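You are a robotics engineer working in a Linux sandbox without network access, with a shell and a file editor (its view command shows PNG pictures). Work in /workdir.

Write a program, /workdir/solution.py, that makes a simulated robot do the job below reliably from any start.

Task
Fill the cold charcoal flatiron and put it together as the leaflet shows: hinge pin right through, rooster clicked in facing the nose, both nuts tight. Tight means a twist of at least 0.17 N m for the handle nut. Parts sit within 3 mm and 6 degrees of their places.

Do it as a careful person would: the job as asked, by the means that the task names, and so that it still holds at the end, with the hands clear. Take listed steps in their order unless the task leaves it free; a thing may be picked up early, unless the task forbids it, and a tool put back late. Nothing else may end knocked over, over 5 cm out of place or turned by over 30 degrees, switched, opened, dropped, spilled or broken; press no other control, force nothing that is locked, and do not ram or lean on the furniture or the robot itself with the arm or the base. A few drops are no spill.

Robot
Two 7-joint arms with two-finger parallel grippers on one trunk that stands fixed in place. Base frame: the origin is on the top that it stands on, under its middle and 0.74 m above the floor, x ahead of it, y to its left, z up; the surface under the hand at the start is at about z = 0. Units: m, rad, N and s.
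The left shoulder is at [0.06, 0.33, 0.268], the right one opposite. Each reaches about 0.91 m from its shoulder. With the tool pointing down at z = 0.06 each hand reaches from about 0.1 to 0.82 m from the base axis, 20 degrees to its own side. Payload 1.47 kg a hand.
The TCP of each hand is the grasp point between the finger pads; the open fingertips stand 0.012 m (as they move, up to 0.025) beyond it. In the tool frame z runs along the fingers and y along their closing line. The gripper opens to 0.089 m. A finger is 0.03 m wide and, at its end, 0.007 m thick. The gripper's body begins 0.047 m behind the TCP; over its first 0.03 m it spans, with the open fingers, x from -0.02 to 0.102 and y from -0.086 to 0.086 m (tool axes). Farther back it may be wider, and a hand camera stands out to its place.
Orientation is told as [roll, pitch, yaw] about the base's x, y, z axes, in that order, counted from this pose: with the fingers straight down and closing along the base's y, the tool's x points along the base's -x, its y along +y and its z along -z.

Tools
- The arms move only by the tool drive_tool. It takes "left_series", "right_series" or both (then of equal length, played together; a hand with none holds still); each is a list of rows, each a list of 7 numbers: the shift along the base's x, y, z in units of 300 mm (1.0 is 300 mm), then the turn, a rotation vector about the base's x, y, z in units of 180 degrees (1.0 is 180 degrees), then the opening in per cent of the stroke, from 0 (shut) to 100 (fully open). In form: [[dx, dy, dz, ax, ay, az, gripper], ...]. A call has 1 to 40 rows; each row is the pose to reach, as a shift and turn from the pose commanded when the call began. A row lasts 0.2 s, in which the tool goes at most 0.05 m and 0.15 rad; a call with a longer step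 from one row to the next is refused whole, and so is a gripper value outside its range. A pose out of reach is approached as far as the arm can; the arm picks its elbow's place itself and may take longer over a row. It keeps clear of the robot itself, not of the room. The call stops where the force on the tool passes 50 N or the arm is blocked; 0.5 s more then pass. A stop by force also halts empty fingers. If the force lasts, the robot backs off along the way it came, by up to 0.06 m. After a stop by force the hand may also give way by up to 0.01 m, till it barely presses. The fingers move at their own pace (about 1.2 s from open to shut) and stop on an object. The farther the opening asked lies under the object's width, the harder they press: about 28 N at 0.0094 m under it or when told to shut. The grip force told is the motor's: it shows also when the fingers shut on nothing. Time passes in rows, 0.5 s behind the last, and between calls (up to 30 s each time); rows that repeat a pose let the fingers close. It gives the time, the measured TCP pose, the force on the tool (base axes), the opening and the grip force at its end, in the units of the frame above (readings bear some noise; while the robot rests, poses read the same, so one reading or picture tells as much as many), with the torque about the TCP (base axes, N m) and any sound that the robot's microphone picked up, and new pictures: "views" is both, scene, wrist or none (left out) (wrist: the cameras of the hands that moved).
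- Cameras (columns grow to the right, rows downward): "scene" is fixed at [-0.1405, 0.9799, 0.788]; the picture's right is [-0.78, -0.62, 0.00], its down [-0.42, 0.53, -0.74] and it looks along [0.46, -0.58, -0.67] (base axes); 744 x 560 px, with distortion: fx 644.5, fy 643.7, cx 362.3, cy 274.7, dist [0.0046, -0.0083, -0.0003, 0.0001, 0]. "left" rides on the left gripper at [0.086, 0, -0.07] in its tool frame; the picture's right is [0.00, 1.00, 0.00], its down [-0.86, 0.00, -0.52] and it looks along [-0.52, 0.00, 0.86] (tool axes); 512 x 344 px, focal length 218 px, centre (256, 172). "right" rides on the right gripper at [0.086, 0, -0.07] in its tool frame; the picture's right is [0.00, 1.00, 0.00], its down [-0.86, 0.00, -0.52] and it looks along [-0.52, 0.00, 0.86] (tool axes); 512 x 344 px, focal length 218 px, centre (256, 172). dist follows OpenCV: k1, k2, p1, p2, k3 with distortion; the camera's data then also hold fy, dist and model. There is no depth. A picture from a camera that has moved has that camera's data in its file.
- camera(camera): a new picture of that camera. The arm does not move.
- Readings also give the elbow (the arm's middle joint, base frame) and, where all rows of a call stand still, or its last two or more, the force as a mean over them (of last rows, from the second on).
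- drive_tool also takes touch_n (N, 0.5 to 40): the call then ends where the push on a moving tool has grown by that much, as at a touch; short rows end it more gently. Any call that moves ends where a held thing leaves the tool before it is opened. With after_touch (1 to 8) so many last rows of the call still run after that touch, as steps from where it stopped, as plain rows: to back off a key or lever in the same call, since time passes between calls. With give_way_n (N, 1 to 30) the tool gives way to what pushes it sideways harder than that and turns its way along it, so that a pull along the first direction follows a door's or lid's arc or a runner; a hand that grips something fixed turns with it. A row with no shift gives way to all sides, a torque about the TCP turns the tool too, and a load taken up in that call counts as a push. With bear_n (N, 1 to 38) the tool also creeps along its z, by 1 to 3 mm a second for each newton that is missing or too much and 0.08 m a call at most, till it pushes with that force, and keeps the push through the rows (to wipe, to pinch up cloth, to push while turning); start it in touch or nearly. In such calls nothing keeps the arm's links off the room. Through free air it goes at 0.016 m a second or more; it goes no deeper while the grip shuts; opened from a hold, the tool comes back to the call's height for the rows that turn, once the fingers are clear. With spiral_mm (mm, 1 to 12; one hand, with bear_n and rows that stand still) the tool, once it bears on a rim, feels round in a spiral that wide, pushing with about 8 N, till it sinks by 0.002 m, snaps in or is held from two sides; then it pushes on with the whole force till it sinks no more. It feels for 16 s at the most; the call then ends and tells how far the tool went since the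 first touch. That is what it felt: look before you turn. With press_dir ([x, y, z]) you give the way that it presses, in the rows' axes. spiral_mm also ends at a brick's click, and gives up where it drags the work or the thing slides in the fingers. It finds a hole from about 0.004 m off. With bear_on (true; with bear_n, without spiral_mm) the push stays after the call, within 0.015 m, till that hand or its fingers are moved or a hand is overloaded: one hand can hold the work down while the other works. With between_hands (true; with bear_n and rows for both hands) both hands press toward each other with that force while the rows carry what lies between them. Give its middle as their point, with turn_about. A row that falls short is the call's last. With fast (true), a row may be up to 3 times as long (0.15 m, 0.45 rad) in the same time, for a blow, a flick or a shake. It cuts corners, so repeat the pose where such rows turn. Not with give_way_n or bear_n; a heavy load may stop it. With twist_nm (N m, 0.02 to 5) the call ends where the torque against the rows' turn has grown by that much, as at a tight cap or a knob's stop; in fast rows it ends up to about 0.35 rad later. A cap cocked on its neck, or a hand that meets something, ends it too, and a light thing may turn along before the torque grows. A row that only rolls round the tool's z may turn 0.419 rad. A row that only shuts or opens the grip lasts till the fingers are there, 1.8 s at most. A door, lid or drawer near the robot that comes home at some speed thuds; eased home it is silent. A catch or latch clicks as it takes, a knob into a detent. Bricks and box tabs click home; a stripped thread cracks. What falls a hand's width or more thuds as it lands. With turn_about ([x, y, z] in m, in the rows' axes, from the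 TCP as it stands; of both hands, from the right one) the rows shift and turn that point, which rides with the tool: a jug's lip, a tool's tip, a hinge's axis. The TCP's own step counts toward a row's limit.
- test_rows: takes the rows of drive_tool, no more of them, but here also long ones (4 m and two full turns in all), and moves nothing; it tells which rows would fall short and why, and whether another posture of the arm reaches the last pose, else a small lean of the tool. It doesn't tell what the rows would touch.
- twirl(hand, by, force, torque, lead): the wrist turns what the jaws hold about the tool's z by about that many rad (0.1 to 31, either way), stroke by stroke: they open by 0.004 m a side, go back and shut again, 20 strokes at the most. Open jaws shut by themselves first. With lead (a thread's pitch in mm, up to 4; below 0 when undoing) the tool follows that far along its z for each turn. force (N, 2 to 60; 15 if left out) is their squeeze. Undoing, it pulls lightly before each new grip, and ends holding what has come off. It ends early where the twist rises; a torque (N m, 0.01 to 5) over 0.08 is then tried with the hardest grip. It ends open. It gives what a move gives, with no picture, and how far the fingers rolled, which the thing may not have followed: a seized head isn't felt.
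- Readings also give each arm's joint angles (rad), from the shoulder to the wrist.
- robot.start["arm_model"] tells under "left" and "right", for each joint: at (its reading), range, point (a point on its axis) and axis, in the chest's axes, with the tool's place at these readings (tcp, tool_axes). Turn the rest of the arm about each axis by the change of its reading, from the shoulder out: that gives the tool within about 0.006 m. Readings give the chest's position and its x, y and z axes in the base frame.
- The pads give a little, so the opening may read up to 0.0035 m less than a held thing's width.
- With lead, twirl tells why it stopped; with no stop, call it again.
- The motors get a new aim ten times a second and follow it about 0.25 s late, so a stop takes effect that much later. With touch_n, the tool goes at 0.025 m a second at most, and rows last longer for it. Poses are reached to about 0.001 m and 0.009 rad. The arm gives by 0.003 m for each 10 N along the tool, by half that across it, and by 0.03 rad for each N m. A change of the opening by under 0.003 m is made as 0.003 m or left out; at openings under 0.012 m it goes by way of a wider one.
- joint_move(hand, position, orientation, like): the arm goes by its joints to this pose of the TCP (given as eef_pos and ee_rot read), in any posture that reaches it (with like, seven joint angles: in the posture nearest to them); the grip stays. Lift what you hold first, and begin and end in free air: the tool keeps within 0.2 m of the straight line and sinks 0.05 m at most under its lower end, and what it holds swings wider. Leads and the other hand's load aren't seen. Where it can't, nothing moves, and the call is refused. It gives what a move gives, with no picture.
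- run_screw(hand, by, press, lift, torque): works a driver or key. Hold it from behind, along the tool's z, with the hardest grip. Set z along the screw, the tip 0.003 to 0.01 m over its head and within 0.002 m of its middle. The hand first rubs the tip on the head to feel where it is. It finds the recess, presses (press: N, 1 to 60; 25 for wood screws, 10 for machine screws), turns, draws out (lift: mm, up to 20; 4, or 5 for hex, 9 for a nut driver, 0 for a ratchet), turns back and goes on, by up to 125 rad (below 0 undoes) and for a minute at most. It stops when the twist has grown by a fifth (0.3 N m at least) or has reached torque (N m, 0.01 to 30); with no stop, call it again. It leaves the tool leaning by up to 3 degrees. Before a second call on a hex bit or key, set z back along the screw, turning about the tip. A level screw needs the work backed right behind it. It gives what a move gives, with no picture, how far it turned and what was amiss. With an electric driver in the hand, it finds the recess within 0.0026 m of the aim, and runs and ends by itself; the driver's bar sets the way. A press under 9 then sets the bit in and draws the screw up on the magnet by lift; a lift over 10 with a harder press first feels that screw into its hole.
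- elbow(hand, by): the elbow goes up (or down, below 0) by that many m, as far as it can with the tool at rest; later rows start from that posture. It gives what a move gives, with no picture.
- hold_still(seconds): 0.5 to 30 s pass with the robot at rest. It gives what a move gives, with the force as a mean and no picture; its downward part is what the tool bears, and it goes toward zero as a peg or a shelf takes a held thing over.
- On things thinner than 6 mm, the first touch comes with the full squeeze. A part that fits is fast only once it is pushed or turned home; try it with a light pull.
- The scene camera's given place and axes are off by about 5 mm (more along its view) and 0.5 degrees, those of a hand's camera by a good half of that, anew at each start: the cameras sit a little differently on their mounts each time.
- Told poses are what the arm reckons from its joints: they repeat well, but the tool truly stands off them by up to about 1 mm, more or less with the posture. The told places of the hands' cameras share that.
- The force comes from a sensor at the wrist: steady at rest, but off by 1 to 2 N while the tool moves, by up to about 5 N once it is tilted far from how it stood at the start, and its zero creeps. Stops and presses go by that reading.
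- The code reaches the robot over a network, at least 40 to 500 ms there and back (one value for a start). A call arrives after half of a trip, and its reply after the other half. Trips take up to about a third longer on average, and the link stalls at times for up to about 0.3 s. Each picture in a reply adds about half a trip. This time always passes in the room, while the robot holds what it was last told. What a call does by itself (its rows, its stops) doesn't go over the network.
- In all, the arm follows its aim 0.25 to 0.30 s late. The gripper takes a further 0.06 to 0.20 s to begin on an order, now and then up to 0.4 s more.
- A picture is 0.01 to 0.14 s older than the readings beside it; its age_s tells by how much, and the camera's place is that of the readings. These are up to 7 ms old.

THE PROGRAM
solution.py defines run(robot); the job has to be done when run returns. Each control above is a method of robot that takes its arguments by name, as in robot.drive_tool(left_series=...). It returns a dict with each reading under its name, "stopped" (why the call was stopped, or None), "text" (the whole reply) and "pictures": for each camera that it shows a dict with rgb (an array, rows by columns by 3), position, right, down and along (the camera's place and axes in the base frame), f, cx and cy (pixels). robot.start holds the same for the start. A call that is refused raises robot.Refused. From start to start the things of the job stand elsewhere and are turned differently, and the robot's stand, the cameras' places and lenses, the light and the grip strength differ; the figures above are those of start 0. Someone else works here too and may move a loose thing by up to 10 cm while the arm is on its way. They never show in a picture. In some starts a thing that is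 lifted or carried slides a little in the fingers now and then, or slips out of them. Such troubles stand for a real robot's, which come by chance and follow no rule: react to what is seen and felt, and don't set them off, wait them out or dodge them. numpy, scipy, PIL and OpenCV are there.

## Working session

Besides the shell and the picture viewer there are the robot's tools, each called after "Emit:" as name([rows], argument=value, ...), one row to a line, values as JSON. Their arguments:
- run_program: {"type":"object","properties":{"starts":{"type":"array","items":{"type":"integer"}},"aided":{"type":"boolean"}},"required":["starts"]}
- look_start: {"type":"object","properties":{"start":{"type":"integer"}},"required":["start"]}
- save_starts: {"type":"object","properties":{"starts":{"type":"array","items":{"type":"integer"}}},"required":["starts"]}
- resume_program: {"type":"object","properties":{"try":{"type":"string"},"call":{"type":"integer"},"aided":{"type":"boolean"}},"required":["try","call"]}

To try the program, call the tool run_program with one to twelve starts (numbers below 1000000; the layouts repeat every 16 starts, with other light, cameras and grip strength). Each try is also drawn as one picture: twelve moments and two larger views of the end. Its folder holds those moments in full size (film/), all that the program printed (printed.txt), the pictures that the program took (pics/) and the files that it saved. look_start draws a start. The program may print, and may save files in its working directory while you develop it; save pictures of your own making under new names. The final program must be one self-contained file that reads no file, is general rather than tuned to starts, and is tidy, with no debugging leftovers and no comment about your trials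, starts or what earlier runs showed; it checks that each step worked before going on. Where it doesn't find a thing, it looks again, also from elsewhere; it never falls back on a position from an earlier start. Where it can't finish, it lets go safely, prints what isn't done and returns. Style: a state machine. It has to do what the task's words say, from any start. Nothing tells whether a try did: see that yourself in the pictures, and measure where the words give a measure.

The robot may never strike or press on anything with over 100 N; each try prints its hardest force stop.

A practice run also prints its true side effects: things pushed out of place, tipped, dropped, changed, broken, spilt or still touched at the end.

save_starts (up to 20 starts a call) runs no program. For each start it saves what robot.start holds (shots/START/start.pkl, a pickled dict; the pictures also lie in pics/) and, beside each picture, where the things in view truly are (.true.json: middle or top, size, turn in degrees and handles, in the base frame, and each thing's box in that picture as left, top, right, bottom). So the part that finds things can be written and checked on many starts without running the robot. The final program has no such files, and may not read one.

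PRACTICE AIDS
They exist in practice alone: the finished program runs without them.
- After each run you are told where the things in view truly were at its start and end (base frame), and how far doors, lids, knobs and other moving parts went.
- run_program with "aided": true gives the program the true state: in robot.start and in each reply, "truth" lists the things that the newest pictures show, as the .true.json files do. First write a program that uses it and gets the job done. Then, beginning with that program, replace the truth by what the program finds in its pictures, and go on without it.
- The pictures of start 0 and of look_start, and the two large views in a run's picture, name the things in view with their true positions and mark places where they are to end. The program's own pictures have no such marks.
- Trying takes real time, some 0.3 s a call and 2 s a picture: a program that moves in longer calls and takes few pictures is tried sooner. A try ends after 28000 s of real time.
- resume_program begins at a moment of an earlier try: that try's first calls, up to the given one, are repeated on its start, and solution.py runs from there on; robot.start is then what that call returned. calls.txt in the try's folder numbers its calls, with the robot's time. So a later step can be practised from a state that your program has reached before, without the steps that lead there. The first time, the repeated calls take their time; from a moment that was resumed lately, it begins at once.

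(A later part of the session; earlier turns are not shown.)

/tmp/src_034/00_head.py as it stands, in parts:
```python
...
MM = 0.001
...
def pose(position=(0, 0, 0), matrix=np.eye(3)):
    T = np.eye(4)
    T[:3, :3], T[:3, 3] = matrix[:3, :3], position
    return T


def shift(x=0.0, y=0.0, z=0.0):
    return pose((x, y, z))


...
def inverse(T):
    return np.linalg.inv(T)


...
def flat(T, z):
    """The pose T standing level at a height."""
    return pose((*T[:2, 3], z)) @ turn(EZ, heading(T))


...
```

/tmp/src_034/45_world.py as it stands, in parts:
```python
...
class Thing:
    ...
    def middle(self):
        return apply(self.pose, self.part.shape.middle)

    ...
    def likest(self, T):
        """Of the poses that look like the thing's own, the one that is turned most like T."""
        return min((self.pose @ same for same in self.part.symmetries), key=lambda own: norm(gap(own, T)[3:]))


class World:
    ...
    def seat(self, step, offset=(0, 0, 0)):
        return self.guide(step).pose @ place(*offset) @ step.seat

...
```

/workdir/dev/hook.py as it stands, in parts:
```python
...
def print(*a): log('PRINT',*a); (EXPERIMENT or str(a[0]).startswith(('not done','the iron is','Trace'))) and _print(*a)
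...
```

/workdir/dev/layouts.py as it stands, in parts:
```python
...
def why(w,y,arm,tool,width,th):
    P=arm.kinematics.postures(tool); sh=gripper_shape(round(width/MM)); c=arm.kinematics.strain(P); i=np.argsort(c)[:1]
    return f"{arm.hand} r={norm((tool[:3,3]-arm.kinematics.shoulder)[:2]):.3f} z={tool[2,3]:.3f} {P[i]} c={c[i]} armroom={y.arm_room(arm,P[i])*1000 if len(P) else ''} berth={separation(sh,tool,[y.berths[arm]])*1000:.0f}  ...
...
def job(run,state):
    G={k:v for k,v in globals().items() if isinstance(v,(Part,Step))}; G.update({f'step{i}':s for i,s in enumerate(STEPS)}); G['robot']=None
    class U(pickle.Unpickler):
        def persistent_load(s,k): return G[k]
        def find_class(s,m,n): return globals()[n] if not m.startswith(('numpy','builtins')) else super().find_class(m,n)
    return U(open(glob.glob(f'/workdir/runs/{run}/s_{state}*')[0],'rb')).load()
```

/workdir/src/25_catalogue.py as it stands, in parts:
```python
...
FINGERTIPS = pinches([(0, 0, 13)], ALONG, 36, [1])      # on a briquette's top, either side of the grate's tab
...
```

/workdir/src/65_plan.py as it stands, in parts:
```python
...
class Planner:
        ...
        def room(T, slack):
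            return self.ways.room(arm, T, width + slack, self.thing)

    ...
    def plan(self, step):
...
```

Emit:
run_program(starts=[33,35,36,37,38,39,40,41,42,43,44,46], aided=true)

```text
start 33: the program ran to its end; ended at 442 s after 273 calls; force stops 0; side effects: none; picture: runs/035_start33/film.png
truly, at the start (base frame, m): fire grate middle [0.125, 0.508, 0.023], turned 124.0 degrees; charcoal briquette middle [0.389, 0.717, 0.012], turned 87.0 degrees; charcoal briquette middle [0.424, 0.485, 0.021], turned 101.0 degrees; charcoal briquette middle [0.26, 0.508, 0.021], turned 0.0 degrees; flatiron lid middle [0.13, 0.038, 0.058], turned -99.0 degrees; hinge pin middle [0.372, 0.145, 0.026], turned -90.0 degrees; heat shield middle [0.376, 0.254, 0.015], turned 139.0 degrees; wooden handle middle [0.336, -0.076, 0.02], turned 96.0 degrees; rooster latch middle [0.401, 0.392, 0.017], turned 153.0 degrees; handle nut middle [0.54, 0.048, 0.007], turned 58.0 degrees; handle nut middle [0.488, -0.024, 0.007], turned -156.0 degrees; flatiron body middle [0.242, 0.3, 0.05], turned -90.0 degrees; charcoal flatiron leaflet middle [0.578, 0.321, 0.133], turned -89.0 degrees; charcoal flatiron work board middle [0.292, 0.3, 0.017], turned -90.0 degrees
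truly, at the end (base frame, m): fire grate middle [0.243, 0.295, 0.039], turned -90.0 degrees; charcoal briquette middle [0.389, 0.717, 0.012], turned 87.0 degrees; charcoal briquette middle [0.424, 0.485, 0.021], turned 101.0 degrees; charcoal briquette middle [0.237, 0.314, 0.043], turned -84.0 degrees; flatiron lid middle [0.13, 0.038, 0.058], turned -99.0 degrees; hinge pin middle [0.372, 0.145, 0.026], turned -90.0 degrees; heat shield middle [0.376, 0.254, 0.015], turned 139.0 degrees; wooden handle middle [0.336, -0.076, 0.02], turned 96.0 degrees; rooster latch middle [0.401, 0.392, 0.017], turned 153.0 degrees; handle nut middle [0.54, 0.048, 0.007], turned 58.0 degrees; handle nut middle [0.488, -0.024, 0.007], turned -156.0 degrees
truly, parts that move: pink mailer right inner wall turns from 90 (shut) to 0 (open) degrees: 0 at the start, 0 to 0 on the way, 0 at the end
not done: front briquette, middle briquette, rear briquette, lid, hinge pin, rooster, heat shield, handle, front nut, rear nut

start 35: the program ran to its end; ended at 351 s after 229 calls; force stops 0; side effects: none; picture: runs/035_start35/film.png
truly, at the start (base frame, m): fire grate middle [0.211, 0.519, 0.027], turned -48.0 degrees; charcoal briquette middle [0.42, 0.611, 0.021], turned 25.0 degrees; charcoal briquette middle [0.385, 0.45, 0.021], turned 72.0 degrees; charcoal briquette middle [0.415, 0.541, 0.021], turned 101.0 degrees; flatiron lid middle [0.198, -0.053, 0.061], turned 28.0 degrees; hinge pin middle [0.372, 0.145, 0.026], turned -90.0 degrees; heat shield middle [0.354, 0.25, 0.015], turned -74.0 degrees; wooden handle middle [0.429, -0.091, 0.018], turned -31.0 degrees; rooster latch middle [0.371, 0.689, 0.01], turned -55.0 degrees; handle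 nut middle [0.379, 0.084, 0.016], turned 35.0 degrees; handle nut middle [0.5, 0.011, 0.007], turned 108.0 degrees; folded orange pouch middle [0.11, 0.865, 0.009], turned -96.0 degrees; folded green pouch middle [0.21, 0.9, 0.009], turned -86.0 degrees; coiled strap middle [0.011, 0.881, 0.009], turned 90.0 degrees; charcoal flatiron leaflet middle [0.567, 0.334, 0.133], turned -91.0 degrees; pink mailer right inner wall middle [0.06, 1.006, 0.002], turned to 0.0 degrees (shut 90.0, open 0.0)
truly, at the end (base frame, m): fire grate middle [0.242, 0.294, 0.039], turned -90.0 degrees; charcoal briquette middle [0.237, 0.312, 0.043], turned 90.0 degrees; charcoal briquette middle [0.385, 0.45, 0.021], turned 72.0 degrees; charcoal briquette middle [0.415, 0.541, 0.021], turned 101.0 degrees; flatiron lid middle [0.198, -0.053, 0.061], turned 28.0 degrees; hinge pin middle [0.372, 0.145, 0.026], turned -90.0 degrees; heat shield middle [0.354, 0.25, 0.015], turned -74.0 degrees; wooden handle middle [0.429, -0.091, 0.018], turned -31.0 degrees; rooster latch middle [0.371, 0.689, 0.01], turned -55.0 degrees; handle nut middle [0.379, 0.084, 0.016], turned 35.0 degrees; handle nut middle [0.5, 0.011, 0.007], turned 108.0 degrees; folded green pouch middle [0.21, 0.9, 0.009], turned -86.0 degrees
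truly, parts that move: pink mailer right inner wall turns from 90 (shut) to 0 (open) degrees: 0 at the start, 0 to 0 on the way, 0 at the end
not done: front briquette, middle briquette, rear briquette, lid, hinge pin, rooster, heat shield, handle, front nut, rear nut

start 36: the program ran to its end; ended at 1776 s after 851 calls; force stops 0; side effects: none; picture: runs/035_start36/film.png
truly, at the start (base frame, m): fire grate middle [0.143, 0.581, 0.023], turned 23.0 degrees; charcoal briquette middle [0.286, 0.623, 0.021], turned 58.0 degrees; charcoal briquette middle [0.374, 0.517, 0.021], turned 11.0 degrees; charcoal briquette middle [0.469, 0.602, 0.012], turned -25.0 degrees; flatiron lid middle [0.196, 0.003, 0.061], turned 95.0 degrees; hinge pin middle [0.372, 0.145, 0.026], turned -90.0 degrees; heat shield middle [0.372, 0.279, 0.015], turned 19.0 degrees; wooden handle middle [0.34, 0.006, 0.02], turned -54.0 degrees; rooster latch middle [0.165, 0.232, 0.017], turned 92.0 degrees; handle nut middle [0.423, 0.078, 0.016], turned 64.0 degrees; handle nut middle [0.523, 0.009, 0.007], turned -106.0 degrees; charcoal flatiron leaflet middle [0.565, 0.3, 0.133], turned -90.0 degrees; flatiron body middle [0.242, 0.299, 0.05], turned -90.0 degrees; charcoal flatiron work board middle [0.292, 0.3, 0.017], turned -90.0 degrees
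truly, at the end (base frame, m): flatiron lid middle [0.242, 0.3, 0.118], turned -90.0 degrees; hinge pin middle [0.237, 0.204, 0.079], turned -91.0 degrees; heat shield middle [0.243, 0.294, 0.095], turned 90.0 degrees; wooden handle middle [0.242, 0.294, 0.146], turned 89.0 degrees; rooster latch middle [0.243, 0.382, 0.087], turned -90.0 degrees; handle nut middle [0.242, 0.248, 0.164], turned -105.0 degrees; handle nut middle [0.242, 0.34, 0.164], turned -149.0 degrees; folded orange pouch middle [0.11, 0.865, 0.009], turned -96.0 degrees; folded green pouch middle [0.21, 0.9, 0.009], turned -86.0 degrees; coiled strap middle [0.011, 0.881, 0.009], turned 90.0 degrees
truly, parts that move: pink mailer right inner wall turns from 90 (shut) to 0 (open) degrees: 0 at the start, 0 to 0 on the way, 0 at the end
the iron is put together

start 37: the program ran to its end; ended at 1127 s after 741 calls; force stops 0; side effects: none; picture: runs/035_start37/film.png
truly, at the start (base frame, m): fire grate middle [0.23, 0.565, 0.025], turned 58.0 degrees; charcoal briquette middle [0.353, 0.614, 0.021], turned -18.0 degrees; charcoal briquette middle [0.466, 0.465, 0.021], turned 85.0 degrees; charcoal briquette middle [0.204, 0.422, 0.021], turned -143.0 degrees; flatiron lid middle [0.198, -0.052, 0.061], turned 42.0 degrees; hinge pin middle [0.422, 0.095, 0.026], turned -90.0 degrees; heat shield middle [0.441, 0.316, 0.015], turned 4.0 degrees; wooden handle middle [0.441, -0.003, 0.02], turned -37.0 degrees; rooster latch middle [0.272, 0.437, 0.017], turned -10.0 degrees; handle nut middle [0.428, -0.086, 0.016], turned -30.0 degrees; handle nut middle [0.556, -0.107, 0.007], turned 19.0 degrees; coiled strap middle [0.06, 0.831, 0.009], turned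 90.0 degrees; folded orange pouch middle [0.16, 0.815, 0.009], turned -96.0 degrees; flatiron body middle [0.292, 0.25, 0.05], turned -90.0 degrees; charcoal flatiron work board middle [0.342, 0.25, 0.017], turned -90.0 degrees; folded green pouch middle [0.26, 0.85, 0.009], turned -86.0 degrees
truly, at the end (base frame, m): flatiron lid middle [0.292, 0.25, 0.118], turned -89.0 degrees; hinge pin middle [0.287, 0.154, 0.079], turned -90.0 degrees; heat shield middle [0.441, 0.316, 0.015], turned 4.0 degrees; wooden handle middle [0.441, -0.003, 0.02], turned -37.0 degrees; rooster latch middle [0.417, 0.37, 0.043], turned -31.0 degrees; handle nut middle [0.428, -0.086, 0.016], turned -30.0 degrees; folded orange pouch middle [0.16, 0.815, 0.009], turned -96.0 degrees; coiled strap middle [0.06, 0.831, 0.009], turned 90.0 degrees; folded green pouch middle [0.26, 0.85, 0.009], turned -86.0 degrees; pink mailer right inner wall middle [0.11, 0.956, 0.002], turned to 0.0 degrees (shut 90.0, open 0.0)
truly, parts that move: pink mailer right inner wall turns from 90 (shut) to 0 (open) degrees: 0 at the start, 0 to 0 on the way, 0 at the end; pink mailer right wall top turns from 90 (shut) to 0 (open) degrees: 0 at the start, 0 to 0 on the way, 0 at the end
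not done: rooster, heat shield, handle, front nut, rear nut, hinge pin

start 38: the program ran to its end; ended at 410 s after 220 calls; force stops 0; side effects: none; picture: runs/035_start38/film.png
truly, at the start (base frame, m): fire grate middle [0.21, 0.502, 0.027], turned 42.0 degrees; charcoal briquette middle [0.381, 0.629, 0.021], turned 57.0 degrees; charcoal briquette middle [0.252, 0.655, 0.021], turned -105.0 degrees; charcoal briquette middle [0.415, 0.482, 0.021], turned -35.0 degrees; flatiron lid middle [0.218, -0.026, 0.061], turned -102.0 degrees; hinge pin middle [0.372, 0.145, 0.026], turned -90.0 degrees; heat shield middle [0.409, 0.268, 0.015], turned 85.0 degrees; wooden handle middle [0.541, 0.008, 0.011], turned -163.0 degrees; rooster latch middle [0.161, 0.289, 0.017], turned 50.0 degrees; handle nut middle [0.415, 0.067, 0.016], turned -108.0 degrees; handle nut middle [0.402, 0.012, 0.016], turned -80.0 degrees; charcoal flatiron leaflet middle [0.577, 0.382, 0.133], turned -90.0 degrees; flatiron body middle [0.242, 0.299, 0.05], turned -90.0 degrees; charcoal flatiron work board middle [0.292, 0.3, 0.017], turned -90.0 degrees
truly, at the end (base frame, m): fire grate middle [0.243, 0.295, 0.039], turned -90.0 degrees; charcoal briquette middle [0.233, 0.312, 0.043], turned 90.0 degrees; charcoal briquette middle [0.252, 0.655, 0.021], turned -105.0 degrees; charcoal briquette middle [0.415, 0.482, 0.021], turned -35.0 degrees; flatiron lid middle [0.218, -0.026, 0.061], turned -102.0 degrees; hinge pin middle [0.372, 0.145, 0.026], turned -90.0 degrees; heat shield middle [0.409, 0.268, 0.015], turned 85.0 degrees; wooden handle middle [0.541, 0.008, 0.011], turned -163.0 degrees; rooster latch middle [0.161, 0.289,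 0.017], turned 50.0 degrees; handle nut middle [0.415, 0.067, 0.016], turned -108.0 degrees; handle nut middle [0.402, 0.012, 0.016], turned -80.0 degrees
truly, parts that move: pink mailer right inner wall turns from 90 (shut) to 0 (open) degrees: 0 at the start, 0 to 0 on the way, 0 at the end
not done: front briquette, middle briquette, rear briquette, lid, hinge pin, rooster, heat shield, handle, front nut, rear nut

start 39: the program ran to its end; ended at 1794 s after 895 calls; force stops 0; side effects: none; picture: runs/035_start39/film.png
truly, at the start (base frame, m): fire grate middle [0.28, 0.566, 0.027], turned 118.0 degrees; charcoal briquette middle [0.455, 0.382, 0.021], turned 51.0 degrees; charcoal briquette middle [0.455, 0.614, 0.021], turned 114.0 degrees; charcoal briquette middle [0.37, 0.378, 0.021], turned -180.0 degrees; flatiron lid middle [0.272, 0.0, 0.061], turned -90.0 degrees; hinge pin middle [0.422, 0.095, 0.026], turned -90.0 degrees; heat shield middle [0.398, 0.249, 0.015], turned -113.0 degrees; wooden handle middle [0.377, -0.025, 0.02], turned -90.0 degrees; rooster latch middle [0.397, 0.612, 0.016], turned -163.0 degrees; handle nut middle [0.53, -0.05, 0.007], turned -112.0 degrees; handle nut middle [0.431, -0.116, 0.016], turned 7.0 degrees; charcoal flatiron leaflet middle [0.61, 0.291, 0.133], turned -86.0 degrees; flatiron body middle [0.292, 0.249, 0.05], turned -90.0 degrees; charcoal flatiron work board middle [0.342, 0.25, 0.017], turned -90.0 degrees
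truly, at the end (base frame, m): flatiron lid middle [0.293, 0.25, 0.118], turned -91.0 degrees; hinge pin middle [0.287, 0.154, 0.079], turned -90.0 degrees; heat shield middle [0.293, 0.244, 0.095], turned -90.0 degrees; wooden handle middle [0.293, 0.245, 0.146], turned 90.0 degrees; rooster latch middle [0.293, 0.333, 0.087], turned -90.0 degrees; handle nut middle [0.292, 0.198, 0.164], turned 59.0 degrees; handle nut middle [0.293, 0.29, 0.164], turned 55.0 degrees; folded orange pouch middle [0.16, 0.815, 0.009], turned -96.0 degrees; folded green pouch middle [0.26, 0.85, 0.009], turned -86.0 degrees; pink mailer right inner wall middle [0.11, 0.956, 0.002], turned to 0.0 degrees (shut 90.0, open 0.0)
truly, parts that move: pink mailer right inner wall turns from 90 (shut) to 0 (open) degrees: 0 at the start, 0 to 0 on the way, 0 at the end
the iron is put together

start 40: the program ran to its end; ended at 1970 s after 921 calls; force stops 1, the hardest at 52 N; side effects: none; picture: runs/035_start40/film.png
truly, at the start (base frame, m): fire grate middle [0.222, 0.656, 0.023], turned -97.0 degrees; charcoal briquette middle [0.117, 0.509, 0.012], turned 17.0 degrees; charcoal briquette middle [0.332, 0.596, 0.021], turned -49.0 degrees; charcoal briquette middle [0.272, 0.496, 0.021], turned 25.0 degrees; flatiron lid middle [0.203, -0.026, 0.061], turned 25.0 degrees; hinge pin middle [0.372, 0.145, 0.026], turned -90.0 degrees; heat shield middle [0.382, 0.28, 0.015], turned 81.0 degrees; wooden handle middle [0.499, -0.067, 0.011], turned -137.0 degrees; rooster latch middle [0.393, 0.435, 0.017], turned -172.0 degrees; handle nut middle [0.374, 0.038, 0.016], turned -161.0 degrees; handle nut middle [0.392, -0.005, 0.016], turned -90.0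 degrees; charcoal flatiron leaflet middle [0.563, 0.271, 0.133], turned -95.0 degrees; flatiron body middle [0.242, 0.3, 0.05], turned -90.0 degrees; charcoal flatiron work board middle [0.292, 0.3, 0.017], turned -90.0 degrees
truly, at the end (base frame, m): flatiron lid middle [0.242, 0.3, 0.118], turned -91.0 degrees; hinge pin middle [0.237, 0.204, 0.079], turned -91.0 degrees; heat shield middle [0.242, 0.294, 0.095], turned -91.0 degrees; wooden handle middle [0.243, 0.294, 0.146], turned -91.0 degrees; rooster latch middle [0.243, 0.382, 0.087], turned -89.0 degrees; handle nut middle [0.243, 0.34, 0.164], turned 137.0 degrees; handle nut middle [0.242, 0.248, 0.164], turned -90.0 degrees; folded orange pouch middle [0.11, 0.865, 0.009], turned -96.0 degrees; folded green pouch middle [0.21, 0.9, 0.009], turned -86.0 degrees
truly, parts that move: pink mailer right inner wall turns from 90 (shut) to 0 (open) degrees: 0 at the start, 0 to 0 on the way, 0 at the end
the iron is put together

start 41: the program ran to its end; ended at 1846 s after 937 calls; force stops 0; side effects: none; picture: runs/035_start41/film.png
truly, at the start (base frame, m): fire grate middle [0.242, 0.612, 0.024], turned 168.0 degrees; charcoal briquette middle [0.463, 0.534, 0.021], turned 27.0 degrees; charcoal briquette middle [0.181, 0.33, 0.012], turned -178.0 degrees; charcoal briquette middle [0.183, 0.487, 0.017], turned -91.0 degrees; hinge pin middle [0.422, 0.145, 0.026], turned -90.0 degrees; heat shield middle [0.443, 0.289, 0.015], turned -114.0 degrees; wooden handle middle [0.424, -0.087, 0.016], turned 0.0 degrees; rooster latch middle [0.386, 0.697, 0.01], turned -7.0 degrees; handle nut middle [0.556, 0.024, 0.007], turned 71.0 degrees; handle nut middle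 [0.421, -0.024, 0.016], turned -166.0 degrees; coiled strap middle [0.061, 0.881, 0.009], turned 90.0 degrees; folded orange pouch middle [0.16, 0.865, 0.009], turned -96.0 degrees; folded green pouch middle [0.26, 0.9, 0.009], turned -86.0 degrees; charcoal flatiron leaflet middle [0.615, 0.3, 0.133], turned -90.0 degrees; pink mailer right inner wall middle [0.11, 1.006, 0.002], turned to 0.0 degrees (shut 90.0, open 0.0); pink mailer right wall top middle [0.11, 1.04, 0.002], turned to 0.0 degrees (shut 90.0, open 0.0)
truly, at the end (base frame, m): flatiron lid middle [0.291, 0.3, 0.118], turned -91.0 degrees; heat shield middle [0.291, 0.293, 0.095], turned 89.0 degrees; wooden handle middle [0.291, 0.293, 0.146], turned -91.0 degrees; rooster latch middle [0.293, 0.382, 0.088], turned -92.0 degrees; handle nut middle [0.292, 0.34, 0.164], turned 44.0 degrees; folded orange pouch middle [0.16, 0.865, 0.009], turned -96.0 degrees; folded green pouch middle [0.26, 0.9, 0.009], turned -86.0 degrees
truly, parts that move: pink mailer right inner wall turns from 90 (shut) to 0 (open) degrees: 0 at the start, 0 to 0 on the way, 0 at the end; pink mailer right wall top turns from 90 (shut) to 0 (open) degrees: 0 at the start, 0 to 0 on the way, 0 at the end
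the iron is put together

start 42: the program ran to its end; ended at 333 s after 209 calls; force stops 0; side effects: none; picture: runs/035_start42/film.png
truly, at the start (base frame, m): fire grate middle [0.158, 0.59, 0.025], turned 78.0 degrees; charcoal briquette middle [0.257, 0.582, 0.021], turned 154.0 degrees; charcoal briquette middle [0.397, 0.399, 0.021], turned 156.0 degrees; charcoal briquette middle [0.099, 0.428, 0.012], turned -47.0 degrees; flatiron lid middle [0.182, 0.034, 0.061], turned -135.0 degrees; hinge pin middle [0.372, 0.145, 0.026], turned -90.0 degrees; heat shield middle [0.393, 0.255, 0.015], turned -74.0 degrees; wooden handle middle [0.327, 0.025, 0.02], turned -90.0 degrees; rooster latch middle [0.364, 0.496, 0.017], turned -35.0 degrees; handle nut middle [0.44, 0.094, 0.011], turned 145.0 degrees; handle nut middle [0.499, -0.048, 0.007], turned 168.0 degrees; flatiron body middle [0.242, 0.299, 0.05], turned -90.0 degrees; charcoal flatiron leaflet middle [0.574, 0.308, 0.133], turned -90.0 degrees; charcoal flatiron work board middle [0.292, 0.3, 0.017], turned -90.0 degrees
truly, at the end (base frame, m): fire grate middle [0.241, 0.294, 0.039], turned -90.0 degrees; charcoal briquette middle [0.233, 0.312, 0.043], turned 90.0 degrees; charcoal briquette middle [0.397, 0.399, 0.021], turned 156.0 degrees; charcoal briquette middle [0.099, 0.428, 0.012], turned -47.0 degrees; flatiron lid middle [0.182, 0.034, 0.061], turned -135.0 degrees; hinge pin middle [0.372, 0.145, 0.026], turned -90.0 degrees; heat shield middle [0.393, 0.255, 0.015], turned -74.0 degrees; wooden handle middle [0.327, 0.025, 0.02], turned -90.0 degrees; rooster latch middle [0.364, 0.496, 0.017], turned -35.0 degrees; handle nut middle [0.44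, 0.094, 0.011], turned 146.0 degrees; handle nut middle [0.499, -0.048, 0.007], turned 168.0 degrees; folded green pouch middle [0.21, 0.9, 0.009], turned -86.0 degrees
truly, parts that move: pink mailer right inner wall turns from 90 (shut) to 0 (open) degrees: 0 at the start, 0 to 0 on the way, 0 at the end
not done: front briquette, middle briquette, rear briquette, lid, hinge pin, rooster, heat shield, handle, front nut, rear nut

start 43: the program ran to its end; ended at 2080 s after 821 calls; force stops 0; side effects: none; picture: runs/035_start43/film.png
truly, at the start (base frame, m): fire grate middle [0.234, 0.567, 0.027], turned -107.0 degrees; charcoal briquette middle [0.371, 0.599, 0.021], turned -147.0 degrees; charcoal briquette middle [0.185, 0.367, 0.012], turned 9.0 degrees; charcoal briquette middle [0.441, 0.605, 0.021], turned 176.0 degrees; flatiron lid middle [0.247, -0.002, 0.061], turned 104.0 degrees; hinge pin middle [0.422, 0.095, 0.026], turned -90.0 degrees; heat shield middle [0.444, 0.193, 0.015], turned 138.0 degrees; wooden handle middle [0.362, -0.107, 0.02], turned -77.0 degrees; rooster latch middle [0.4, 0.485, 0.017], turned 150.0 degrees; handle nut middle [0.508, -0.019, 0.007], turned 162.0 degrees; handle nut middle [0.473, -0.072, 0.016], turned -173.0 degrees; coiled strap middle [0.061, 0.831, 0.009], turned 90.0 degrees; folded orange pouch middle [0.16, 0.815, 0.009], turned -96.0 degrees; charcoal flatiron leaflet middle [0.615, 0.25, 0.133], turned -90.0 degrees; folded green pouch middle [0.26, 0.85, 0.009], turned -86.0 degrees; pink mailer right inner wall middle [0.11, 0.956, 0.002], turned to 0.0 degrees (shut 90.0, open 0.0)
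truly, at the end (base frame, m): flatiron lid middle [0.292, 0.249, 0.118], turned -90.0 degrees; heat shield middle [0.292, 0.243, 0.095], turned 90.0 degrees; wooden handle middle [0.292, 0.244, 0.146], turned -90.0 degrees; rooster latch middle [0.292, 0.332, 0.087], turned -90.0 degrees; handle nut middle [0.292, 0.289, 0.164], turned 29.0 degrees; folded orange pouch middle [0.16, 0.815, 0.009], turned -96.0 degrees; folded green pouch middle [0.26, 0.85, 0.009], turned -86.0 degrees; pink mailer right inner wall middle [0.11, 0.956, 0.002], turned to 0.0 degrees (shut 90.0, open 0.0)
truly, parts that move: pink mailer right inner wall turns from 90 (shut) to 0 (open) degrees: 0 at the start, 0 to 0 on the way, 0 at the end
the iron is put together

start 44: the program ran to its end; ended at 1947 s after 952 calls; force stops 0; side effects: none; picture: runs/035_start44/film.png
truly, at the start (base frame, m): fire grate middle [0.222, 0.534, 0.027], turned -90.0 degrees; charcoal briquette middle [0.343, 0.521, 0.021], turned -13.0 degrees; charcoal briquette middle [0.135, 0.51, 0.018], turned -94.0 degrees; charcoal briquette middle [0.056, 0.422, 0.012], turned -2.0 degrees; flatiron lid middle [0.19, 0.006, 0.061], turned -4.0 degrees; hinge pin middle [0.372, 0.145, 0.026], turned -90.0 degrees; heat shield middle [0.357, 0.24, 0.015], turned -108.0 degrees; wooden handle middle [0.374, 0.041, 0.02], turned 51.0 degrees; rooster latch middle [0.316, 0.686, 0.011], turned -5.0 degrees; handle nut middle [0.53, 0.031, 0.007], turned 149.0 degrees; handle nut middle [0.454, -0.106, 0.007], turned -137.0 degrees; folded orange pouch middle [0.11, 0.865, 0.009], turned -96.0 degrees; coiled strap middle [0.01, 0.881, 0.009], turned 90.0 degrees; folded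 green pouch middle [0.21, 0.9, 0.009], turned -86.0 degrees; pink mailer right inner wall middle [0.06, 1.006, 0.002], turned to 0.0 degrees (shut 90.0, open 0.0); pink mailer right wall top middle [0.06, 1.04, 0.002], turned to 0.0 degrees (shut 90.0, open 0.0)
truly, at the end (base frame, m): flatiron lid middle [0.242, 0.3, 0.118], turned -90.0 degrees; heat shield middle [0.243, 0.293, 0.095], turned -90.0 degrees; wooden handle middle [0.243, 0.294, 0.146], turned -90.0 degrees; rooster latch middle [0.243, 0.382, 0.087], turned -89.0 degrees; handle nut middle [0.242, 0.248, 0.164], turned 163.0 degrees; handle nut middle [0.242, 0.34, 0.164], turned -1.0 degrees; folded orange pouch middle [0.11, 0.865, 0.009], turned -96.0 degrees; folded green pouch middle [0.21, 0.9, 0.009], turned -86.0 degrees; coiled strap middle [0.01, 0.881, 0.009], turned 90.0 degrees
truly, parts that move: pink mailer right inner wall turns from 90 (shut) to 0 (open) degrees: 0 at the start, 0 to 0 on the way, 0 at the end; pink mailer right wall top turns from 90 (shut) to 0 (open) degrees: 0 at the start, 0 to 0 on the way, 0 at the end
the iron is put together

start 46: the program ran to its end; ended at 1680 s after 855 calls; force stops 0; side effects: none; picture: runs/035_start46/film.png
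truly, at the start (base frame, m): fire grate middle [0.31, 0.434, 0.027], turned 0.0 degrees; charcoal briquette middle [0.343, 0.614, 0.021], turned -37.0 degrees; charcoal briquette middle [0.432, 0.651, 0.012], turned -114.0 degrees; charcoal briquette middle [0.166, 0.184, 0.012], turned 23.0 degrees; flatiron lid middle [0.243, 0.007, 0.061], turned -90.0 degrees; hinge pin middle [0.422, 0.095, 0.026], turned -90.0 degrees; heat shield middle [0.419, 0.187, 0.015], turned -145.0 degrees; wooden handle middle [0.372, -0.072, 0.02], turned 79.0 degrees; rooster latch middle [0.369, 0.514, 0.017], turned 28.0 degrees; handle nut middle [0.59, -0.048, 0.007], turned -86.0 degrees; handle nut middle [0.531, -0.094, 0.007], turned 25.0 degrees; charcoal flatiron leaflet middle [0.605, 0.222, 0.133], turned -90.0 degrees; flatiron body middle [0.292, 0.249, 0.05], turned -90.0 degrees; charcoal flatiron work board middle [0.342, 0.25, 0.017], turned -90.0 degrees
truly, at the end (base frame, m): flatiron lid middle [0.292, 0.25, 0.118], turned -90.0 degrees; heat shield middle [0.292, 0.244, 0.095], turned 90.0 degrees; wooden handle middle [0.292, 0.243, 0.146], turned -90.0 degrees; rooster latch middle [0.293, 0.332, 0.087], turned -90.0 degrees; handle nut middle [0.292, 0.29, 0.164], turned -175.0 degrees; folded orange pouch middle [0.16, 0.815, 0.009], turned -96.0 degrees; folded green pouch middle [0.26, 0.85, 0.009], turned -86.0 degrees; pink mailer right inner wall middle [0.11, 0.956, 0.002], turned to 0.0 degrees (shut 90.0, open 0.0)
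truly, parts that move: pink mailer right inner wall turns from 90 (shut) to 0 (open) degrees: 0 at the start, 0 to 0 on the way, 0 at the end; pink mailer right lid wing turns from 90 (shut) to 0 (open) degrees: 0 at the start, 0 to 0 on the way, 0 at the end
the iron is put together
```

```bash
cd /workdir; dev/S 035 5; dev/L 035_start35 145 230 | grep -v "PRINT\| FIND\| PICK\|INSERT" | cut -c1-150 | head -30
```

```text
== 035_start33 0 drags, in: grat4 
177 pick the briquette is not where it was [0.03, 0.05]
238 choose the briquette cannot be grasped where it lies [0.65, 0.63]
249 choose the briquette cannot be grasped where it lies [0.64, 0.65]
260 choose the briquette cannot be grasped where it lies [0.65, 0.63]
271 choose the briquette cannot be grasped where it lies [0.65, 0.66]
== 035_start35 0 drags, in: grat4 
88 pick the grate is not where it was [0.02, 0.08]
194 choose the briquette cannot be grasped where it lies [0.61, 0.62]
205 choose the briquette cannot be grasped where it lies [0.63, 0.64]
216 choose the briquette cannot be grasped where it lies [0.63, 0.64]
227 choose the briquette cannot be grasped where it lies [0.63, 0.61]
== 035_start36 1 drags, in: grat4 hing7 roos19 rear7 
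397 pick the fingers did not close on the rooster [0.42, 0.43]
== 035_start37 0 drags, in: grat4 lid 7 hing7 
562 find no loose rooster is to be seen [0.06, 0.11]
621 find no loose rooster is to be seen [0.1, 0.12]
678 find no loose rooster is to be seen [0.05, 0.13]
737 find no loose rooster is to be seen [0.11, 0.03]
== 035_start38 3 drags, in: grat4 
185 choose the briquette cannot be grasped where it lies [0.62, 0.6]
196 choose the briquette cannot be grasped where it lies [0.64, 0.63]
207 choose the briquette cannot be grasped where it lies [0.6, 0.61]
218 choose the briquette cannot be grasped where it lies [0.63, 0.65]
== 035_start39 2 drags, in: grat4 
== 035_start40 1 drags, in: grat4 roos6 
394 drive_tool stopped in row 3 (left hand): the force on the tool passed its limit at 52 N (the readings are from after the stop)
394 travel the arm was stopped on its way [0.44, 0.48]
746 tighten the nut does not get tight [0.5, 0.51]
== 035_start41 4 drags, in: grat4 hing6 heat7 
== 035_start42 0 drags, in: grat4 
174 choose the briquette cannot be grasped where it lies [0.69, 0.54]
185 choose the briquette cannot be grasped where it lies [0.67, 0.51]
196 choose the briquette cannot be grasped where it lies [0.67, 0.69]
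207 choose the briquette cannot be grasped where it lies [0.65, 0.68]
== 035_start43 0 drags, in: grat4 roos10 fron7 
== 035_start44 2 drags, in: grat4 lid 19 
== 035_start46 0 drags, in: grat4 lid 7 fron11 
151 v35 guide [0.75, 0.75] [0.1 0.3 0 ][ 0 0 0.1] TRUE d=[-0.2 0.8 -0.5] yaw -90/-90 tilt 0/0
151 v35 FITTED grate True [0.66, 0.67, 0.67] False [-0.4 -0.2 0.1][ 0.1 -0.1 -0.1] TRUE d=[-0.4 0.2 0.1] yaw -90/-90 tilt 0/0
161 v37 in_place True [0.55, 0.55] [ 0 0 -0.1][0 0 0.] TRUE d=[-0.2 -0.3 -0.3] yaw 115/25 tilt 0/0
161 v37 inspect briquette True 0.55 [419.8 610.7 20.7] TRUE d=[-0.2 -0.3 -0.3] yaw 115/25 tilt 0/0
161 plan left front briquette 0.2+6.5 open 76,57 lean 0 
167 v38 in_place True [0.62, 0.62] [-0.2 -0.5 -0.1][ 0 0 -0.1] TRUE d=[-0.4 -0.8 -0.4] yaw 115/25 tilt 0/0
169 shut to 0.054
172 v39 load [0.51, 0.56, 0.53] [0 0 0.1][ 0 -0.3 0 ] w 0.054 TRUE d=[-0.7 -0.3 -0.3] yaw -65/25 tilt 1/0
176 v40 load [0.52, 0.53, 0.54] [-0.6 -0.1 0 ][-0.1 0 0.1] w 0.054 TRUE d=[-0.3 -1.1 -0.4] yaw 0/90 tilt 0/1
176 v40 guide [0.72, 0.73] [ 0 -0.1 0 ][ 0 0 0.] TRUE d=[-0.3 0.8 -0.5] yaw -90/-90 tilt 0/0
179 v41 load [0.61, 0.62, 0.62] [-0.1 -0.1 0 ][0 0 0.] w 0.054 TRUE d=[-0.3 -0.9 -0.5] yaw -0/89 tilt 0/0
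179 v41 guide [0.71, 0.71] [-0.1 -0.1 0 ][ 0 0 0.] TRUE d=[-0.4 0.9 -0.5] yaw -90/-90 tilt 0/0
181 IN front briquette (0, 0, 46) calls 2 [ 0.4 -0.3 16.3][-0.2 0.1 0 ] F [ 0.2 -0.1 0.3]
194 v43 guide [0.75, 0.75] [-0.1 0.1 0 ][0 0 -0.1] TRUE d=[-0.3 0.9 -0.5] yaw -90/-90 tilt 0/0
194 v43 FITTED front briquette True [0.5, 0.61, 0.62] False [-0.4 -5.2 0 ][0 0 0.5] TRUE d=[-0.5 -0.2 0 ] yaw 0/90 tilt 0/0
194 TROUBLE choose the briquette cannot be grasped where it lies [0.61, 0.62]
205 v45 guide [0.75, 0.75] [ 0 -0.1 0 ][0 0 0.] TRUE d=[-0.4 0.9 -0.5] yaw -90/-90 tilt 0/0
205 v45 FITTED front briquette True [0.51, 0.63, 0.64] False [-0.3 -5.3 0 ][0 0 0.5] TRUE d=[-0.7 -0.2 0 ] yaw 0/90 tilt 0/0
205 TROUBLE choose the briquette cannot be grasped where it lies [0.63, 0.64]
216 v47 guide [0.74, 0.74] [0 0 0.][0 0 -0.] TRUE d=[-0.4 0.9 -0.5] yaw -90/-90 tilt 0/0
216 v47 FITTED front briquette True [0.52, 0.63, 0.64] False [-0.4 -5.2 0 ][0 0 0.4] TRUE d=[-0.6 -0.2 0 ] yaw 0/90 tilt 0/0
216 TROUBLE choose the briquette cannot be grasped where it lies [0.63, 0.64]
227 v49 guide [0.73, 0.73] [0 0.1 0 ][ 0 0 -0.] TRUE d=[-0.2 0.9 -0.5] yaw -90/-90 tilt 0/0
227 v49 FITTED front briquette True [0.51, 0.63, 0.61] False [-0.5 -5.1 0 ][0 0 0.4] TRUE d=[-0.4 -0.1 0 ] yaw 0/90 tilt 0/0
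227 TROUBLE choose the briquette cannot be grasped where it lies [0.63, 0.61]
227 FINISH front briquette 
```

```bash
cd /workdir && cat > /tmp/t1.py <<'EOF'
exec(open('/workdir/dev/layouts.py').read())
np.set_printoptions(precision=2,suppress=True)
for run,st in (('035_start35','194_choose'),('035_start42','174_choose'),('034_start31','181_choose')):
    j=job(run,st); w,y,th=j.world,j.ways,j.thing; step=j.steps[0]
    h=th.middle[2]; seat=flat(w.seat(step),h); lies=flat(th.likest(seat),h)
    half=shift(-0.5*np.clip((inverse(seat)@lies)[0,3],-.016,.016))
    for t in FINGERTIPS:
        tool=lies@half@t.tool
        print(run,why(w,y,y.arms[0],tool,.039,th)); print('   36',why(w,y,y.arms[0],tool,.036,th)[-60:])
j=job('035_start35','181_release'); w,y,th=j.world,j.ways,j.thing
tool=j.plan.end.pose@j.plan.end.grasp.tool
print(inverse(w.iron[0].pose)@tool)
for dx in (0,2,4,6):
  print(dx,[round(y.room(y.arms[0],pose(w.iron[0].pose[:3,0]*dx*MM)@shift(z=-2*MM)@tool,o*MM,th)*1000,1) for o in (54,57,60,64)])
EOF
python /tmp/t1.py; sed -n '/def gripper_shape/,/^def [a-f]/p;/def body_shape/,/^def [a-z]*_shape/p;/def grate_shape/,/^def [a-z]*_shape/p' src/20_parts.py | head -90
```

```text
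035_start35 left r=0.180 z=0.079 [] c=[] armroom= berth=30 [('body', 2.2)] low 55.3
   36 ] armroom= berth=30 [('body', 3.7), ('grate', 3.7)] low 55.0
035_start35 left r=0.180 z=0.079 [] c=[] armroom= berth=30 [('body', 2.2)] low 55.3
   36 ] armroom= berth=30 [('body', 3.7), ('grate', 3.7)] low 55.0
035_start42 left r=0.178 z=0.079 [] c=[] armroom= berth=30 [('body', 0.7), ('grate', 3.5)] low 55.2
   36 ] armroom= berth=30 [('body', 2.0), ('grate', 2.0)] low 54.9
035_start42 left r=0.178 z=0.079 [] c=[] armroom= berth=30 [('body', 0.7), ('grate', 3.5)] low 55.2
   36 ] armroom= berth=30 [('body', 2.0), ('grate', 2.0)] low 54.9
034_start31 left r=0.351 z=0.079 [[ 0.88 -0.12 -0.02  2.66 -0.    0.6  -0.7 ]] c=[0.01] armroom=[102.97] berth=30 [('body', 1.2), ('grate', 3.6)] low 55.2
   36 m=[102.97] berth=30 [('body', 2.4), ('grate', 2.1)] low 54.9
034_start31 left r=0.351 z=0.079 [[ 0.88 -0.12 -0.02  2.66 -0.    0.6   2.44]] c=[0.01] armroom=[103.09] berth=30 [('body', 1.2), ('grate', 3.6)] low 55.2
   36 m=[103.09] berth=30 [('body', 2.4), ('grate', 2.1)] low 54.9
[[-1.    0.   -0.   -0.01]
 [ 0.    1.   -0.    0.  ]
 [ 0.   -0.   -1.    0.08]
 [ 0.    0.    0.    1.  ]]
0 [np.float32(1.0), np.float32(1.0), np.float32(-0.4), np.float32(-2.3)]
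2 [np.float32(1.0), np.float32(1.5), np.float32(0.1), np.float32(-1.8)]
4 [np.float32(1.0), np.float32(1.5), np.float32(0.6), np.float32(-1.4)]
6 [np.float32(1.0), np.float32(1.5), np.float32(1.1), np.float32(-0.9)]
def body_shape():
    s = Shape()
    s.prism(mirrored(*SOLE), 0, 62, rims=(0.2, 1), solid=False)
    xs = [-68, -45, -15, 20, 55, 79.4]
    outer = np.interp(xs, *SOLE)
    inner = outer - 5.1 * np.array([1.12, 1.06, 1.01, 1, 1, 1])
    s.opening(mirrored(xs, inner), 62)
    s.opening(circle(4, (NOSE_HOLE, 0)), 62)
    s.block(mirrored(*SOLE), 0, 12)
    s.block(mirrored(SOLE[0][:3], SOLE[1][:3]), 0, 62)
    s.block(oblong(79.4, 84.3, -42.9, 42.9), 0, 62)
    for side in (1, -1):
        for i in range(5):
            s.block([(xs[j], side * w[j]) for j in (i, i + 1) for w in (inner, outer)], 0, 62)
        faces = sorted((side * 12.9, side * 20.6))
        s.prism(oblong(85.4, 105.2, *faces), 46.6, 81)
        for y, facing in zip(faces, (-1, 1)):
            s.opening(circle(3.7, HINGE), y, 1, facing)
    return s.done()


def lid_shape():
def grate_shape():
    s = Shape()
    s.prism(mirrored([-72, -50, -20, 15, 48, 72], [19.9, 30.1, 37, 39.9, 39.4, 36.6]), 6, 10, rims=(0.3, 1))
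    s.block(mirrored([-58, 60], [18, 30]), 0, 6)
    for x in (-34.5, -0.5, 33.5, 67.5):
        s.prism(oblong(x - 2, x + 2, -28, 28), 10, 16, weight=0.2)
    s.prism(oblong(-2.5, 1.5, -12, 12), 16, 36, rims=(0, 1), weight=0.5)
    for x in (-50, -25, -11, 9, 23, 43, 57):
        s.opening(oblong(x - 1.7, x + 1.7, -21, 21), 10, weight=0.5)
    return s.done()


def briquette_shape():
def gripper_shape(millimetres):
    s = Shape(4)
    pad, tip = millimetres / 2, fingertip(millimetres * MM) / MM
    for side in (1, -1):
        def section(half_width, near, far, z):
            return ring(oblong(-half_width, half_width, *sorted((side * near, side * far))), z)
        s.loft(section(15, pad, pad + 7, tip - 37), section(15, pad, pad + 7, tip))
        s.loft(section(8, pad + 7, pad + 13, tip - 38), section(8, pad + 7, pad + 12.7, tip - 9))
        s.loft(section(15, pad + 4, pad + 38, tip - 62), section(15, pad + 2, pad + 18, tip - 39))
        s.loft(section(17, 15, 45 + pad / 2, -77), section(17, pad + 4, pad + 41, tip - 62))
    s.prism(oblong(-20, 20, -30, 30), -77, -47)
    s.prism(oblong(-38, 38, -52, 52), -150, -77)
    s.loft(ring(oblong(30, 60, -12, 12), -135), ring(oblong(70, 104, -18, 18), -90))
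    s.prism(oblong(70, 104, -18, 18), -90, -62)
    return s.done()
```

```bash
cd /workdir && dev/L 035_start37 440 530 | grep -v "PRINT\| FIND\| PICK\|INSERT\|guide" | cut -c1-150 | head -24; echo; dev/L 035_start40 380 420 | cut -c1-150 | head -20; dev/L 035_start40 686 790 | cut -c1-150 | awk '!/ tw / || ++n%9==1' | head -40
```

```text
441 v85 in_place True [0.47, 0.47] [ 0.3 -1 0 ][0 0 -0.2] TRUE d=[0 -1.4 -0.3] yaw -11/-10 tilt 98/98
443 shut to 0.0181
446 v86 load [0.36, 0.37, 0.1] [-0.5 0.1 0 ][ 0 -0.2 0 ] w 0.0181 TRUE d=[ 0.4 -1.6 -0.3] yaw -10/-11 tilt 98/98
446 LAY_DOWN rooster 
449 touch F [-0.3, 0.0, 0.6] z 0.0368 w 0.0181
463 v88 in_place True [0.4, 0.4] [ 0.1 0 0 ][0 0 0.] TRUE d=[ 0.9 -0.6 0 ] yaw 81/80 tilt 98/98
463 v88 inspect rooster True 0.4 [340.9 450.4 17 ] TRUE d=[ 0.9 -0.6 0 ] yaw 81/80 tilt 98/98
463 plan left rooster in its block 0.8+2.6 open 58,58 lean 36 
469 v89 in_place True [0.4, 0.4] [-0.9 0.2 0 ][ 0 0 -0.1] TRUE d=[0 -0.4 0 ] yaw 80/80 tilt 98/98
471 shut to 0.0374
474 v90 load [0.41, 0.21, 0.11] [-0.5 -1.6 -0.1][ 2 -0.2 2.6] w 0.0374 TRUE d=[-0.5 0.8 0.8] yaw 78/80 tilt 98/98
478 v91 load [0.45, 0.4, 0.35] [0.3 1.5 0.4][-1.6 1 -2.2] w 0.0374 TRUE d=[-1.1 0.4 -1.7] yaw -30/-31 tilt 3/2
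481 v92 load [0.45, 0.41, 0.35] [0.2 0.1 0.2][-0.4 0.4 0.1] w 0.0374 TRUE d=[-0.4 0.5 -1.8] yaw -31/-31 tilt 0/1
484 v93 load [0.43, 0.39, 0.33] [0 0 0.1][-0.3 0.1 0.1] w 0.0374 TRUE d=[-1.1 0.4 -1.7] yaw -30/-30 tilt 0/2
486 IN rooster in its block (0, 0, 27) calls 2 [0.5 0.3 4.4][ 0.2 -0.2 -0.2] F [ 0.2 -0.3 -0.6]
499 v95 inspect rooster False 0.35 [417.4 369.7 42.5] TRUE d=[ 0.4 -0.3 -0.5] yaw -31/-31 tilt 1/0

380 v75 load [0.66, 0.65, 0.65] [ 0.1 0.2 -0.1][ 0 -0.2 -0.1] w 0.0155 TRUE d=[-0.2 0 0.1] yaw -0/-90 tilt 0/90
380 v75 guide [0.48, 0.51] [0 0 -0.][ 0 0 0.] TRUE d=[ 0.2 -0.5 -0.5] yaw -90/-90 tilt 0/0
383 v76 load [0.57, 0.56, 0.58] [ 0 -0.1 -0.1][0 -0.2 0.1] w 0.0155 TRUE d=[0.4 0.1 0.3] yaw -0/-91 tilt 0/90
383 v76 guide [0.44, 0.48] [-0.1 0 0 ][ 0 0 -0.] TRUE d=[ 0.1 -0.4 -0.5] yaw -90/-90 tilt 0/0
385 touch F [-0.9, 0.9, -0.3] z 0.0964 w 0.0155
386 IN hinge pin (0, -52, 0) calls 3 [ 0.1 -0.9 -0.8][0 -0.1 -0.2] F [-0.6 0.7 -0.4]
386 PUSH_HOME hinge pin 
388 touch F [-0.2, 0.7, -0.5] z 0.0972 w 0.0155
391 FIND hinge pin 
394 the force on the tool passed its limit at 52 N (the readings are from after the stop); the commanded pose is now the mea F [-3.2, 0.8, 5.0] z 0.19
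394 TROUBLE travel the arm was stopped on its way [0.44, 0.48]
405 v78 guide [0.55, 0.55] [0 0.1 0 ][ 0 0 -0.] TRUE d=[ 0.2 0.5 -0.5] yaw -90/-90 tilt 0/0
405 v78 FITTED hinge pin True [0.41, 0.38, 0.44] False [-0.5 -0.9 -0.1][0 0 -0.3] TRUE d=[0.3 0 1 ] yaw -0/-91 tilt 0/90
405 FIND rooster 
415 v80 in_place True [0.53, 0.53] [ 0 0 0.][ 0 0 -0.] TRUE d=[0.3 0.4 0 ] yaw -172/-172 tilt 98/98
415 v80 inspect rooster True 0.53 [393.3 435.4 17 ] TRUE d=[0.3 0.4 0 ] yaw -172/-172 tilt 98/98
415 plan left None 1.0+0.3 open 58,58 lean 15 [377.5 588.3 18.4]
415 PICK rooster 
687 drive_tool left hand OOR: row 1 (row 1: joint 2, 7 at its end (1 is at the shoulder); short by 0.002 m and 0.122 rad) F [-0.2, 0.3, -0.2] z 0.1906
688 twirl fingers rolled: 0.0; stopped: the arm has no room for the strokes F [1.2, 1.2, 0.2] z 0.1906 w 0.0245
688 tw [1.6, -2.01, -0.7, 2.78, -0.87, 2.29, -3.07] [242.4 337.8 190.6]
690 drive_tool left hand OOR: row 1 (row 1: joint 2, 7 at its end (1 is at the shoulder); short by 0.002 m and 0.105 rad) F [-0.9, 0.7, -0.4] z 0.1918
691 twirl fingers rolled: 0.0; stopped: the arm has no room for the strokes F [-0.5, 0.6, -0.3] z 0.1917 w 0.0245
693 drive_tool left hand OOR: row 1 (row 1: joint 2, 7 at its end (1 is at the shoulder); short by 0.002 m and 0.105 rad) F [-0.8, 0.5, -0.1] z 0.1924
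694 twirl fingers rolled: 2.304 F [-0.4, 0.5, -0.3] z 0.1922 w 0.0367
696 drive_tool left hand OOR: row 9 (row 9: joint 2, 7 at its end (1 is at the shoulder); short by 0.001 m and 0.087 rad) F [-0.4, 0.3, 0.5] z 0.1899 
697 twirl fingers rolled: 0.0; stopped: the arm has no room for the strokes F [0.8, 1.4, 0.8] z 0.19 w 0.0248
699 drive_tool left hand OOR: row 1 (row 1: joint 2, 7 at its end (1 is at the shoulder); short by 0.002 m and 0.122 rad) F [-0.2, 0.5, 0.1] z 0.191 w
700 twirl fingers rolled: 0.0; stopped: the arm has no room for the strokes F [0.1, 0.3, 0.1] z 0.191 w 0.0245
702 drive_tool left hand OOR: row 1 (row 1: joint 2, 7 at its end (1 is at the shoulder); short by 0.002 m and 0.105 rad) F [-0.9, 0.9, -0.3] z 0.1922
703 twirl fingers rolled: 0.0; stopped: the arm has no room for the strokes F [-0.5, 0.9, -0.2] z 0.1921 w 0.0245
705 drive_tool left hand OOR: row 1 (row 1: joint 2, 7 at its end (1 is at the shoulder); short by 0.002 m and 0.105 rad) F [-0.5, 0.7, -0.2] z 0.193 
706 twirl fingers rolled: 0.0; stopped: the arm has no room for the strokes F [0.0, 1.0, -0.3] z 0.1928 w 0.0245
708 drive_tool left hand OOR: row 1 (row 1: joint 2, 7 at its end (1 is at the shoulder); short by 0.002 m and 0.105 rad) F [-0.1, 0.5, -0.4] z 0.1938
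709 twirl fingers rolled: 2.304 F [-0.9, 0.6, -0.5] z 0.1939 w 0.0367
711 drive_tool left hand OOR: row 14 (row 14: joint 2, 7 at its end (1 is at the shoulder); short by 0.003 m and 0.07 rad) F [-0.4, 0.1, -0.3] z 0.190
712 twirl fingers rolled: 0.0; stopped: the arm has no room for the strokes F [0.9, 1.1, -0.2] z 0.1907 w 0.0248
714 drive_tool left hand OOR: row 1 (row 1: joint 2, 7 at its end (1 is at the shoulder); short by 0.002 m and 0.105 rad) F [-0.4, 0.5, -0.2] z 0.1918
715 twirl fingers rolled: 0.0; stopped: the arm has no room for the strokes F [-0.5, 0.4, -0.3] z 0.1919 w 0.0245
715 tw [1.61, -2.01, -0.69, 2.78, -0.87, 2.29, -3.07] [242.8 336.6 191.9]
717 drive_tool left hand OOR: row 1 (row 1: joint 2, 7 at its end (1 is at the shoulder); short by 0.002 m and 0.105 rad) F [-0.9, 0.8, -0.4] z 0.1927
718 twirl fingers rolled: 0.0; stopped: the arm has no room for the strokes F [-1.3, 0.4, -0.2] z 0.1926 w 0.0245
720 drive_tool left hand OOR: row 1 (row 1: joint 2, 7 at its end (1 is at the shoulder); short by 0.002 m and 0.105 rad) F [-0.9, 0.6, -0.5] z 0.1926
721 twirl fingers rolled: 2.304 F [-0.5, 0.5, -0.5] z 0.1937 w 0.0367
723 drive_tool left hand OOR: row 14 (row 14: joint 2, 7 at its end (1 is at the shoulder); short by 0.002 m and 0.07 rad) F [-0.3, 0.7, -0.5] z 0.190
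724 twirl fingers rolled: 0.0; stopped: the arm has no room for the strokes F [0.3, 0.9, -0.7] z 0.1906 w 0.0248
726 drive_tool left hand OOR: row 1 (row 1: joint 2, 7 at its end (1 is at the shoulder); short by 0.002 m and 0.105 rad) F [-0.2, 0.9, -0.6] z 0.1914
727 twirl fingers rolled: 0.0; stopped: the arm has no room for the strokes F [0.7, 1.9, -0.3] z 0.1914 w 0.0245
729 drive_tool left hand OOR: row 1 (row 1: joint 2, 7 at its end (1 is at the shoulder); short by 0.002 m and 0.105 rad) F [-0.6, 0.6, -0.6] z 0.1923
730 twirl fingers rolled: 0.0; stopped: the arm has no room for the strokes F [-0.6, 0.9, -0.4] z 0.1923 w 0.0245
732 drive_tool left hand OOR: row 1 (row 1: joint 2, 7 at its end (1 is at the shoulder); short by 0.002 m and 0.105 rad) F [-0.4, 1.2, -0.5] z 0.1925
733 twirl fingers rolled: 2.304 F [-0.2, 1.0, -0.8] z 0.1932 w 0.0367
735 drive_tool left hand OOR: row 14 (row 14: joint 2, 7 at its end (1 is at the shoulder); short by 0.003 m and 0.07 rad) F [-0.2, 1.0, -0.1] z 0.191
736 twirl fingers rolled: 0.0; stopped: the arm has no room for the strokes F [1.2, 2.0, 0.0] z 0.1913 w 0.0248
738 drive_tool left hand OOR: row 1 (row 1: joint 2, 7 at its end (1 is at the shoulder); short by 0.002 m and 0.122 rad) F [0.0, 0.9, -0.7] z 0.1911 
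739 twirl fingers rolled: 0.0; stopped: the arm has no room for the strokes F [1.4, 1.7, -0.5] z 0.1912 w 0.0245
741 drive_tool left hand OOR: row 1 (row 1: joint 2, 7 at its end (1 is at the shoulder); short by 0.002 m and 0.105 rad) F [-0.1, 0.9, -0.9] z 0.1921
742 twirl fingers rolled: 0.0; stopped: the arm has no room for the strokes F [0.0, 0.9, -0.5] z 0.1922 w 0.0245
```

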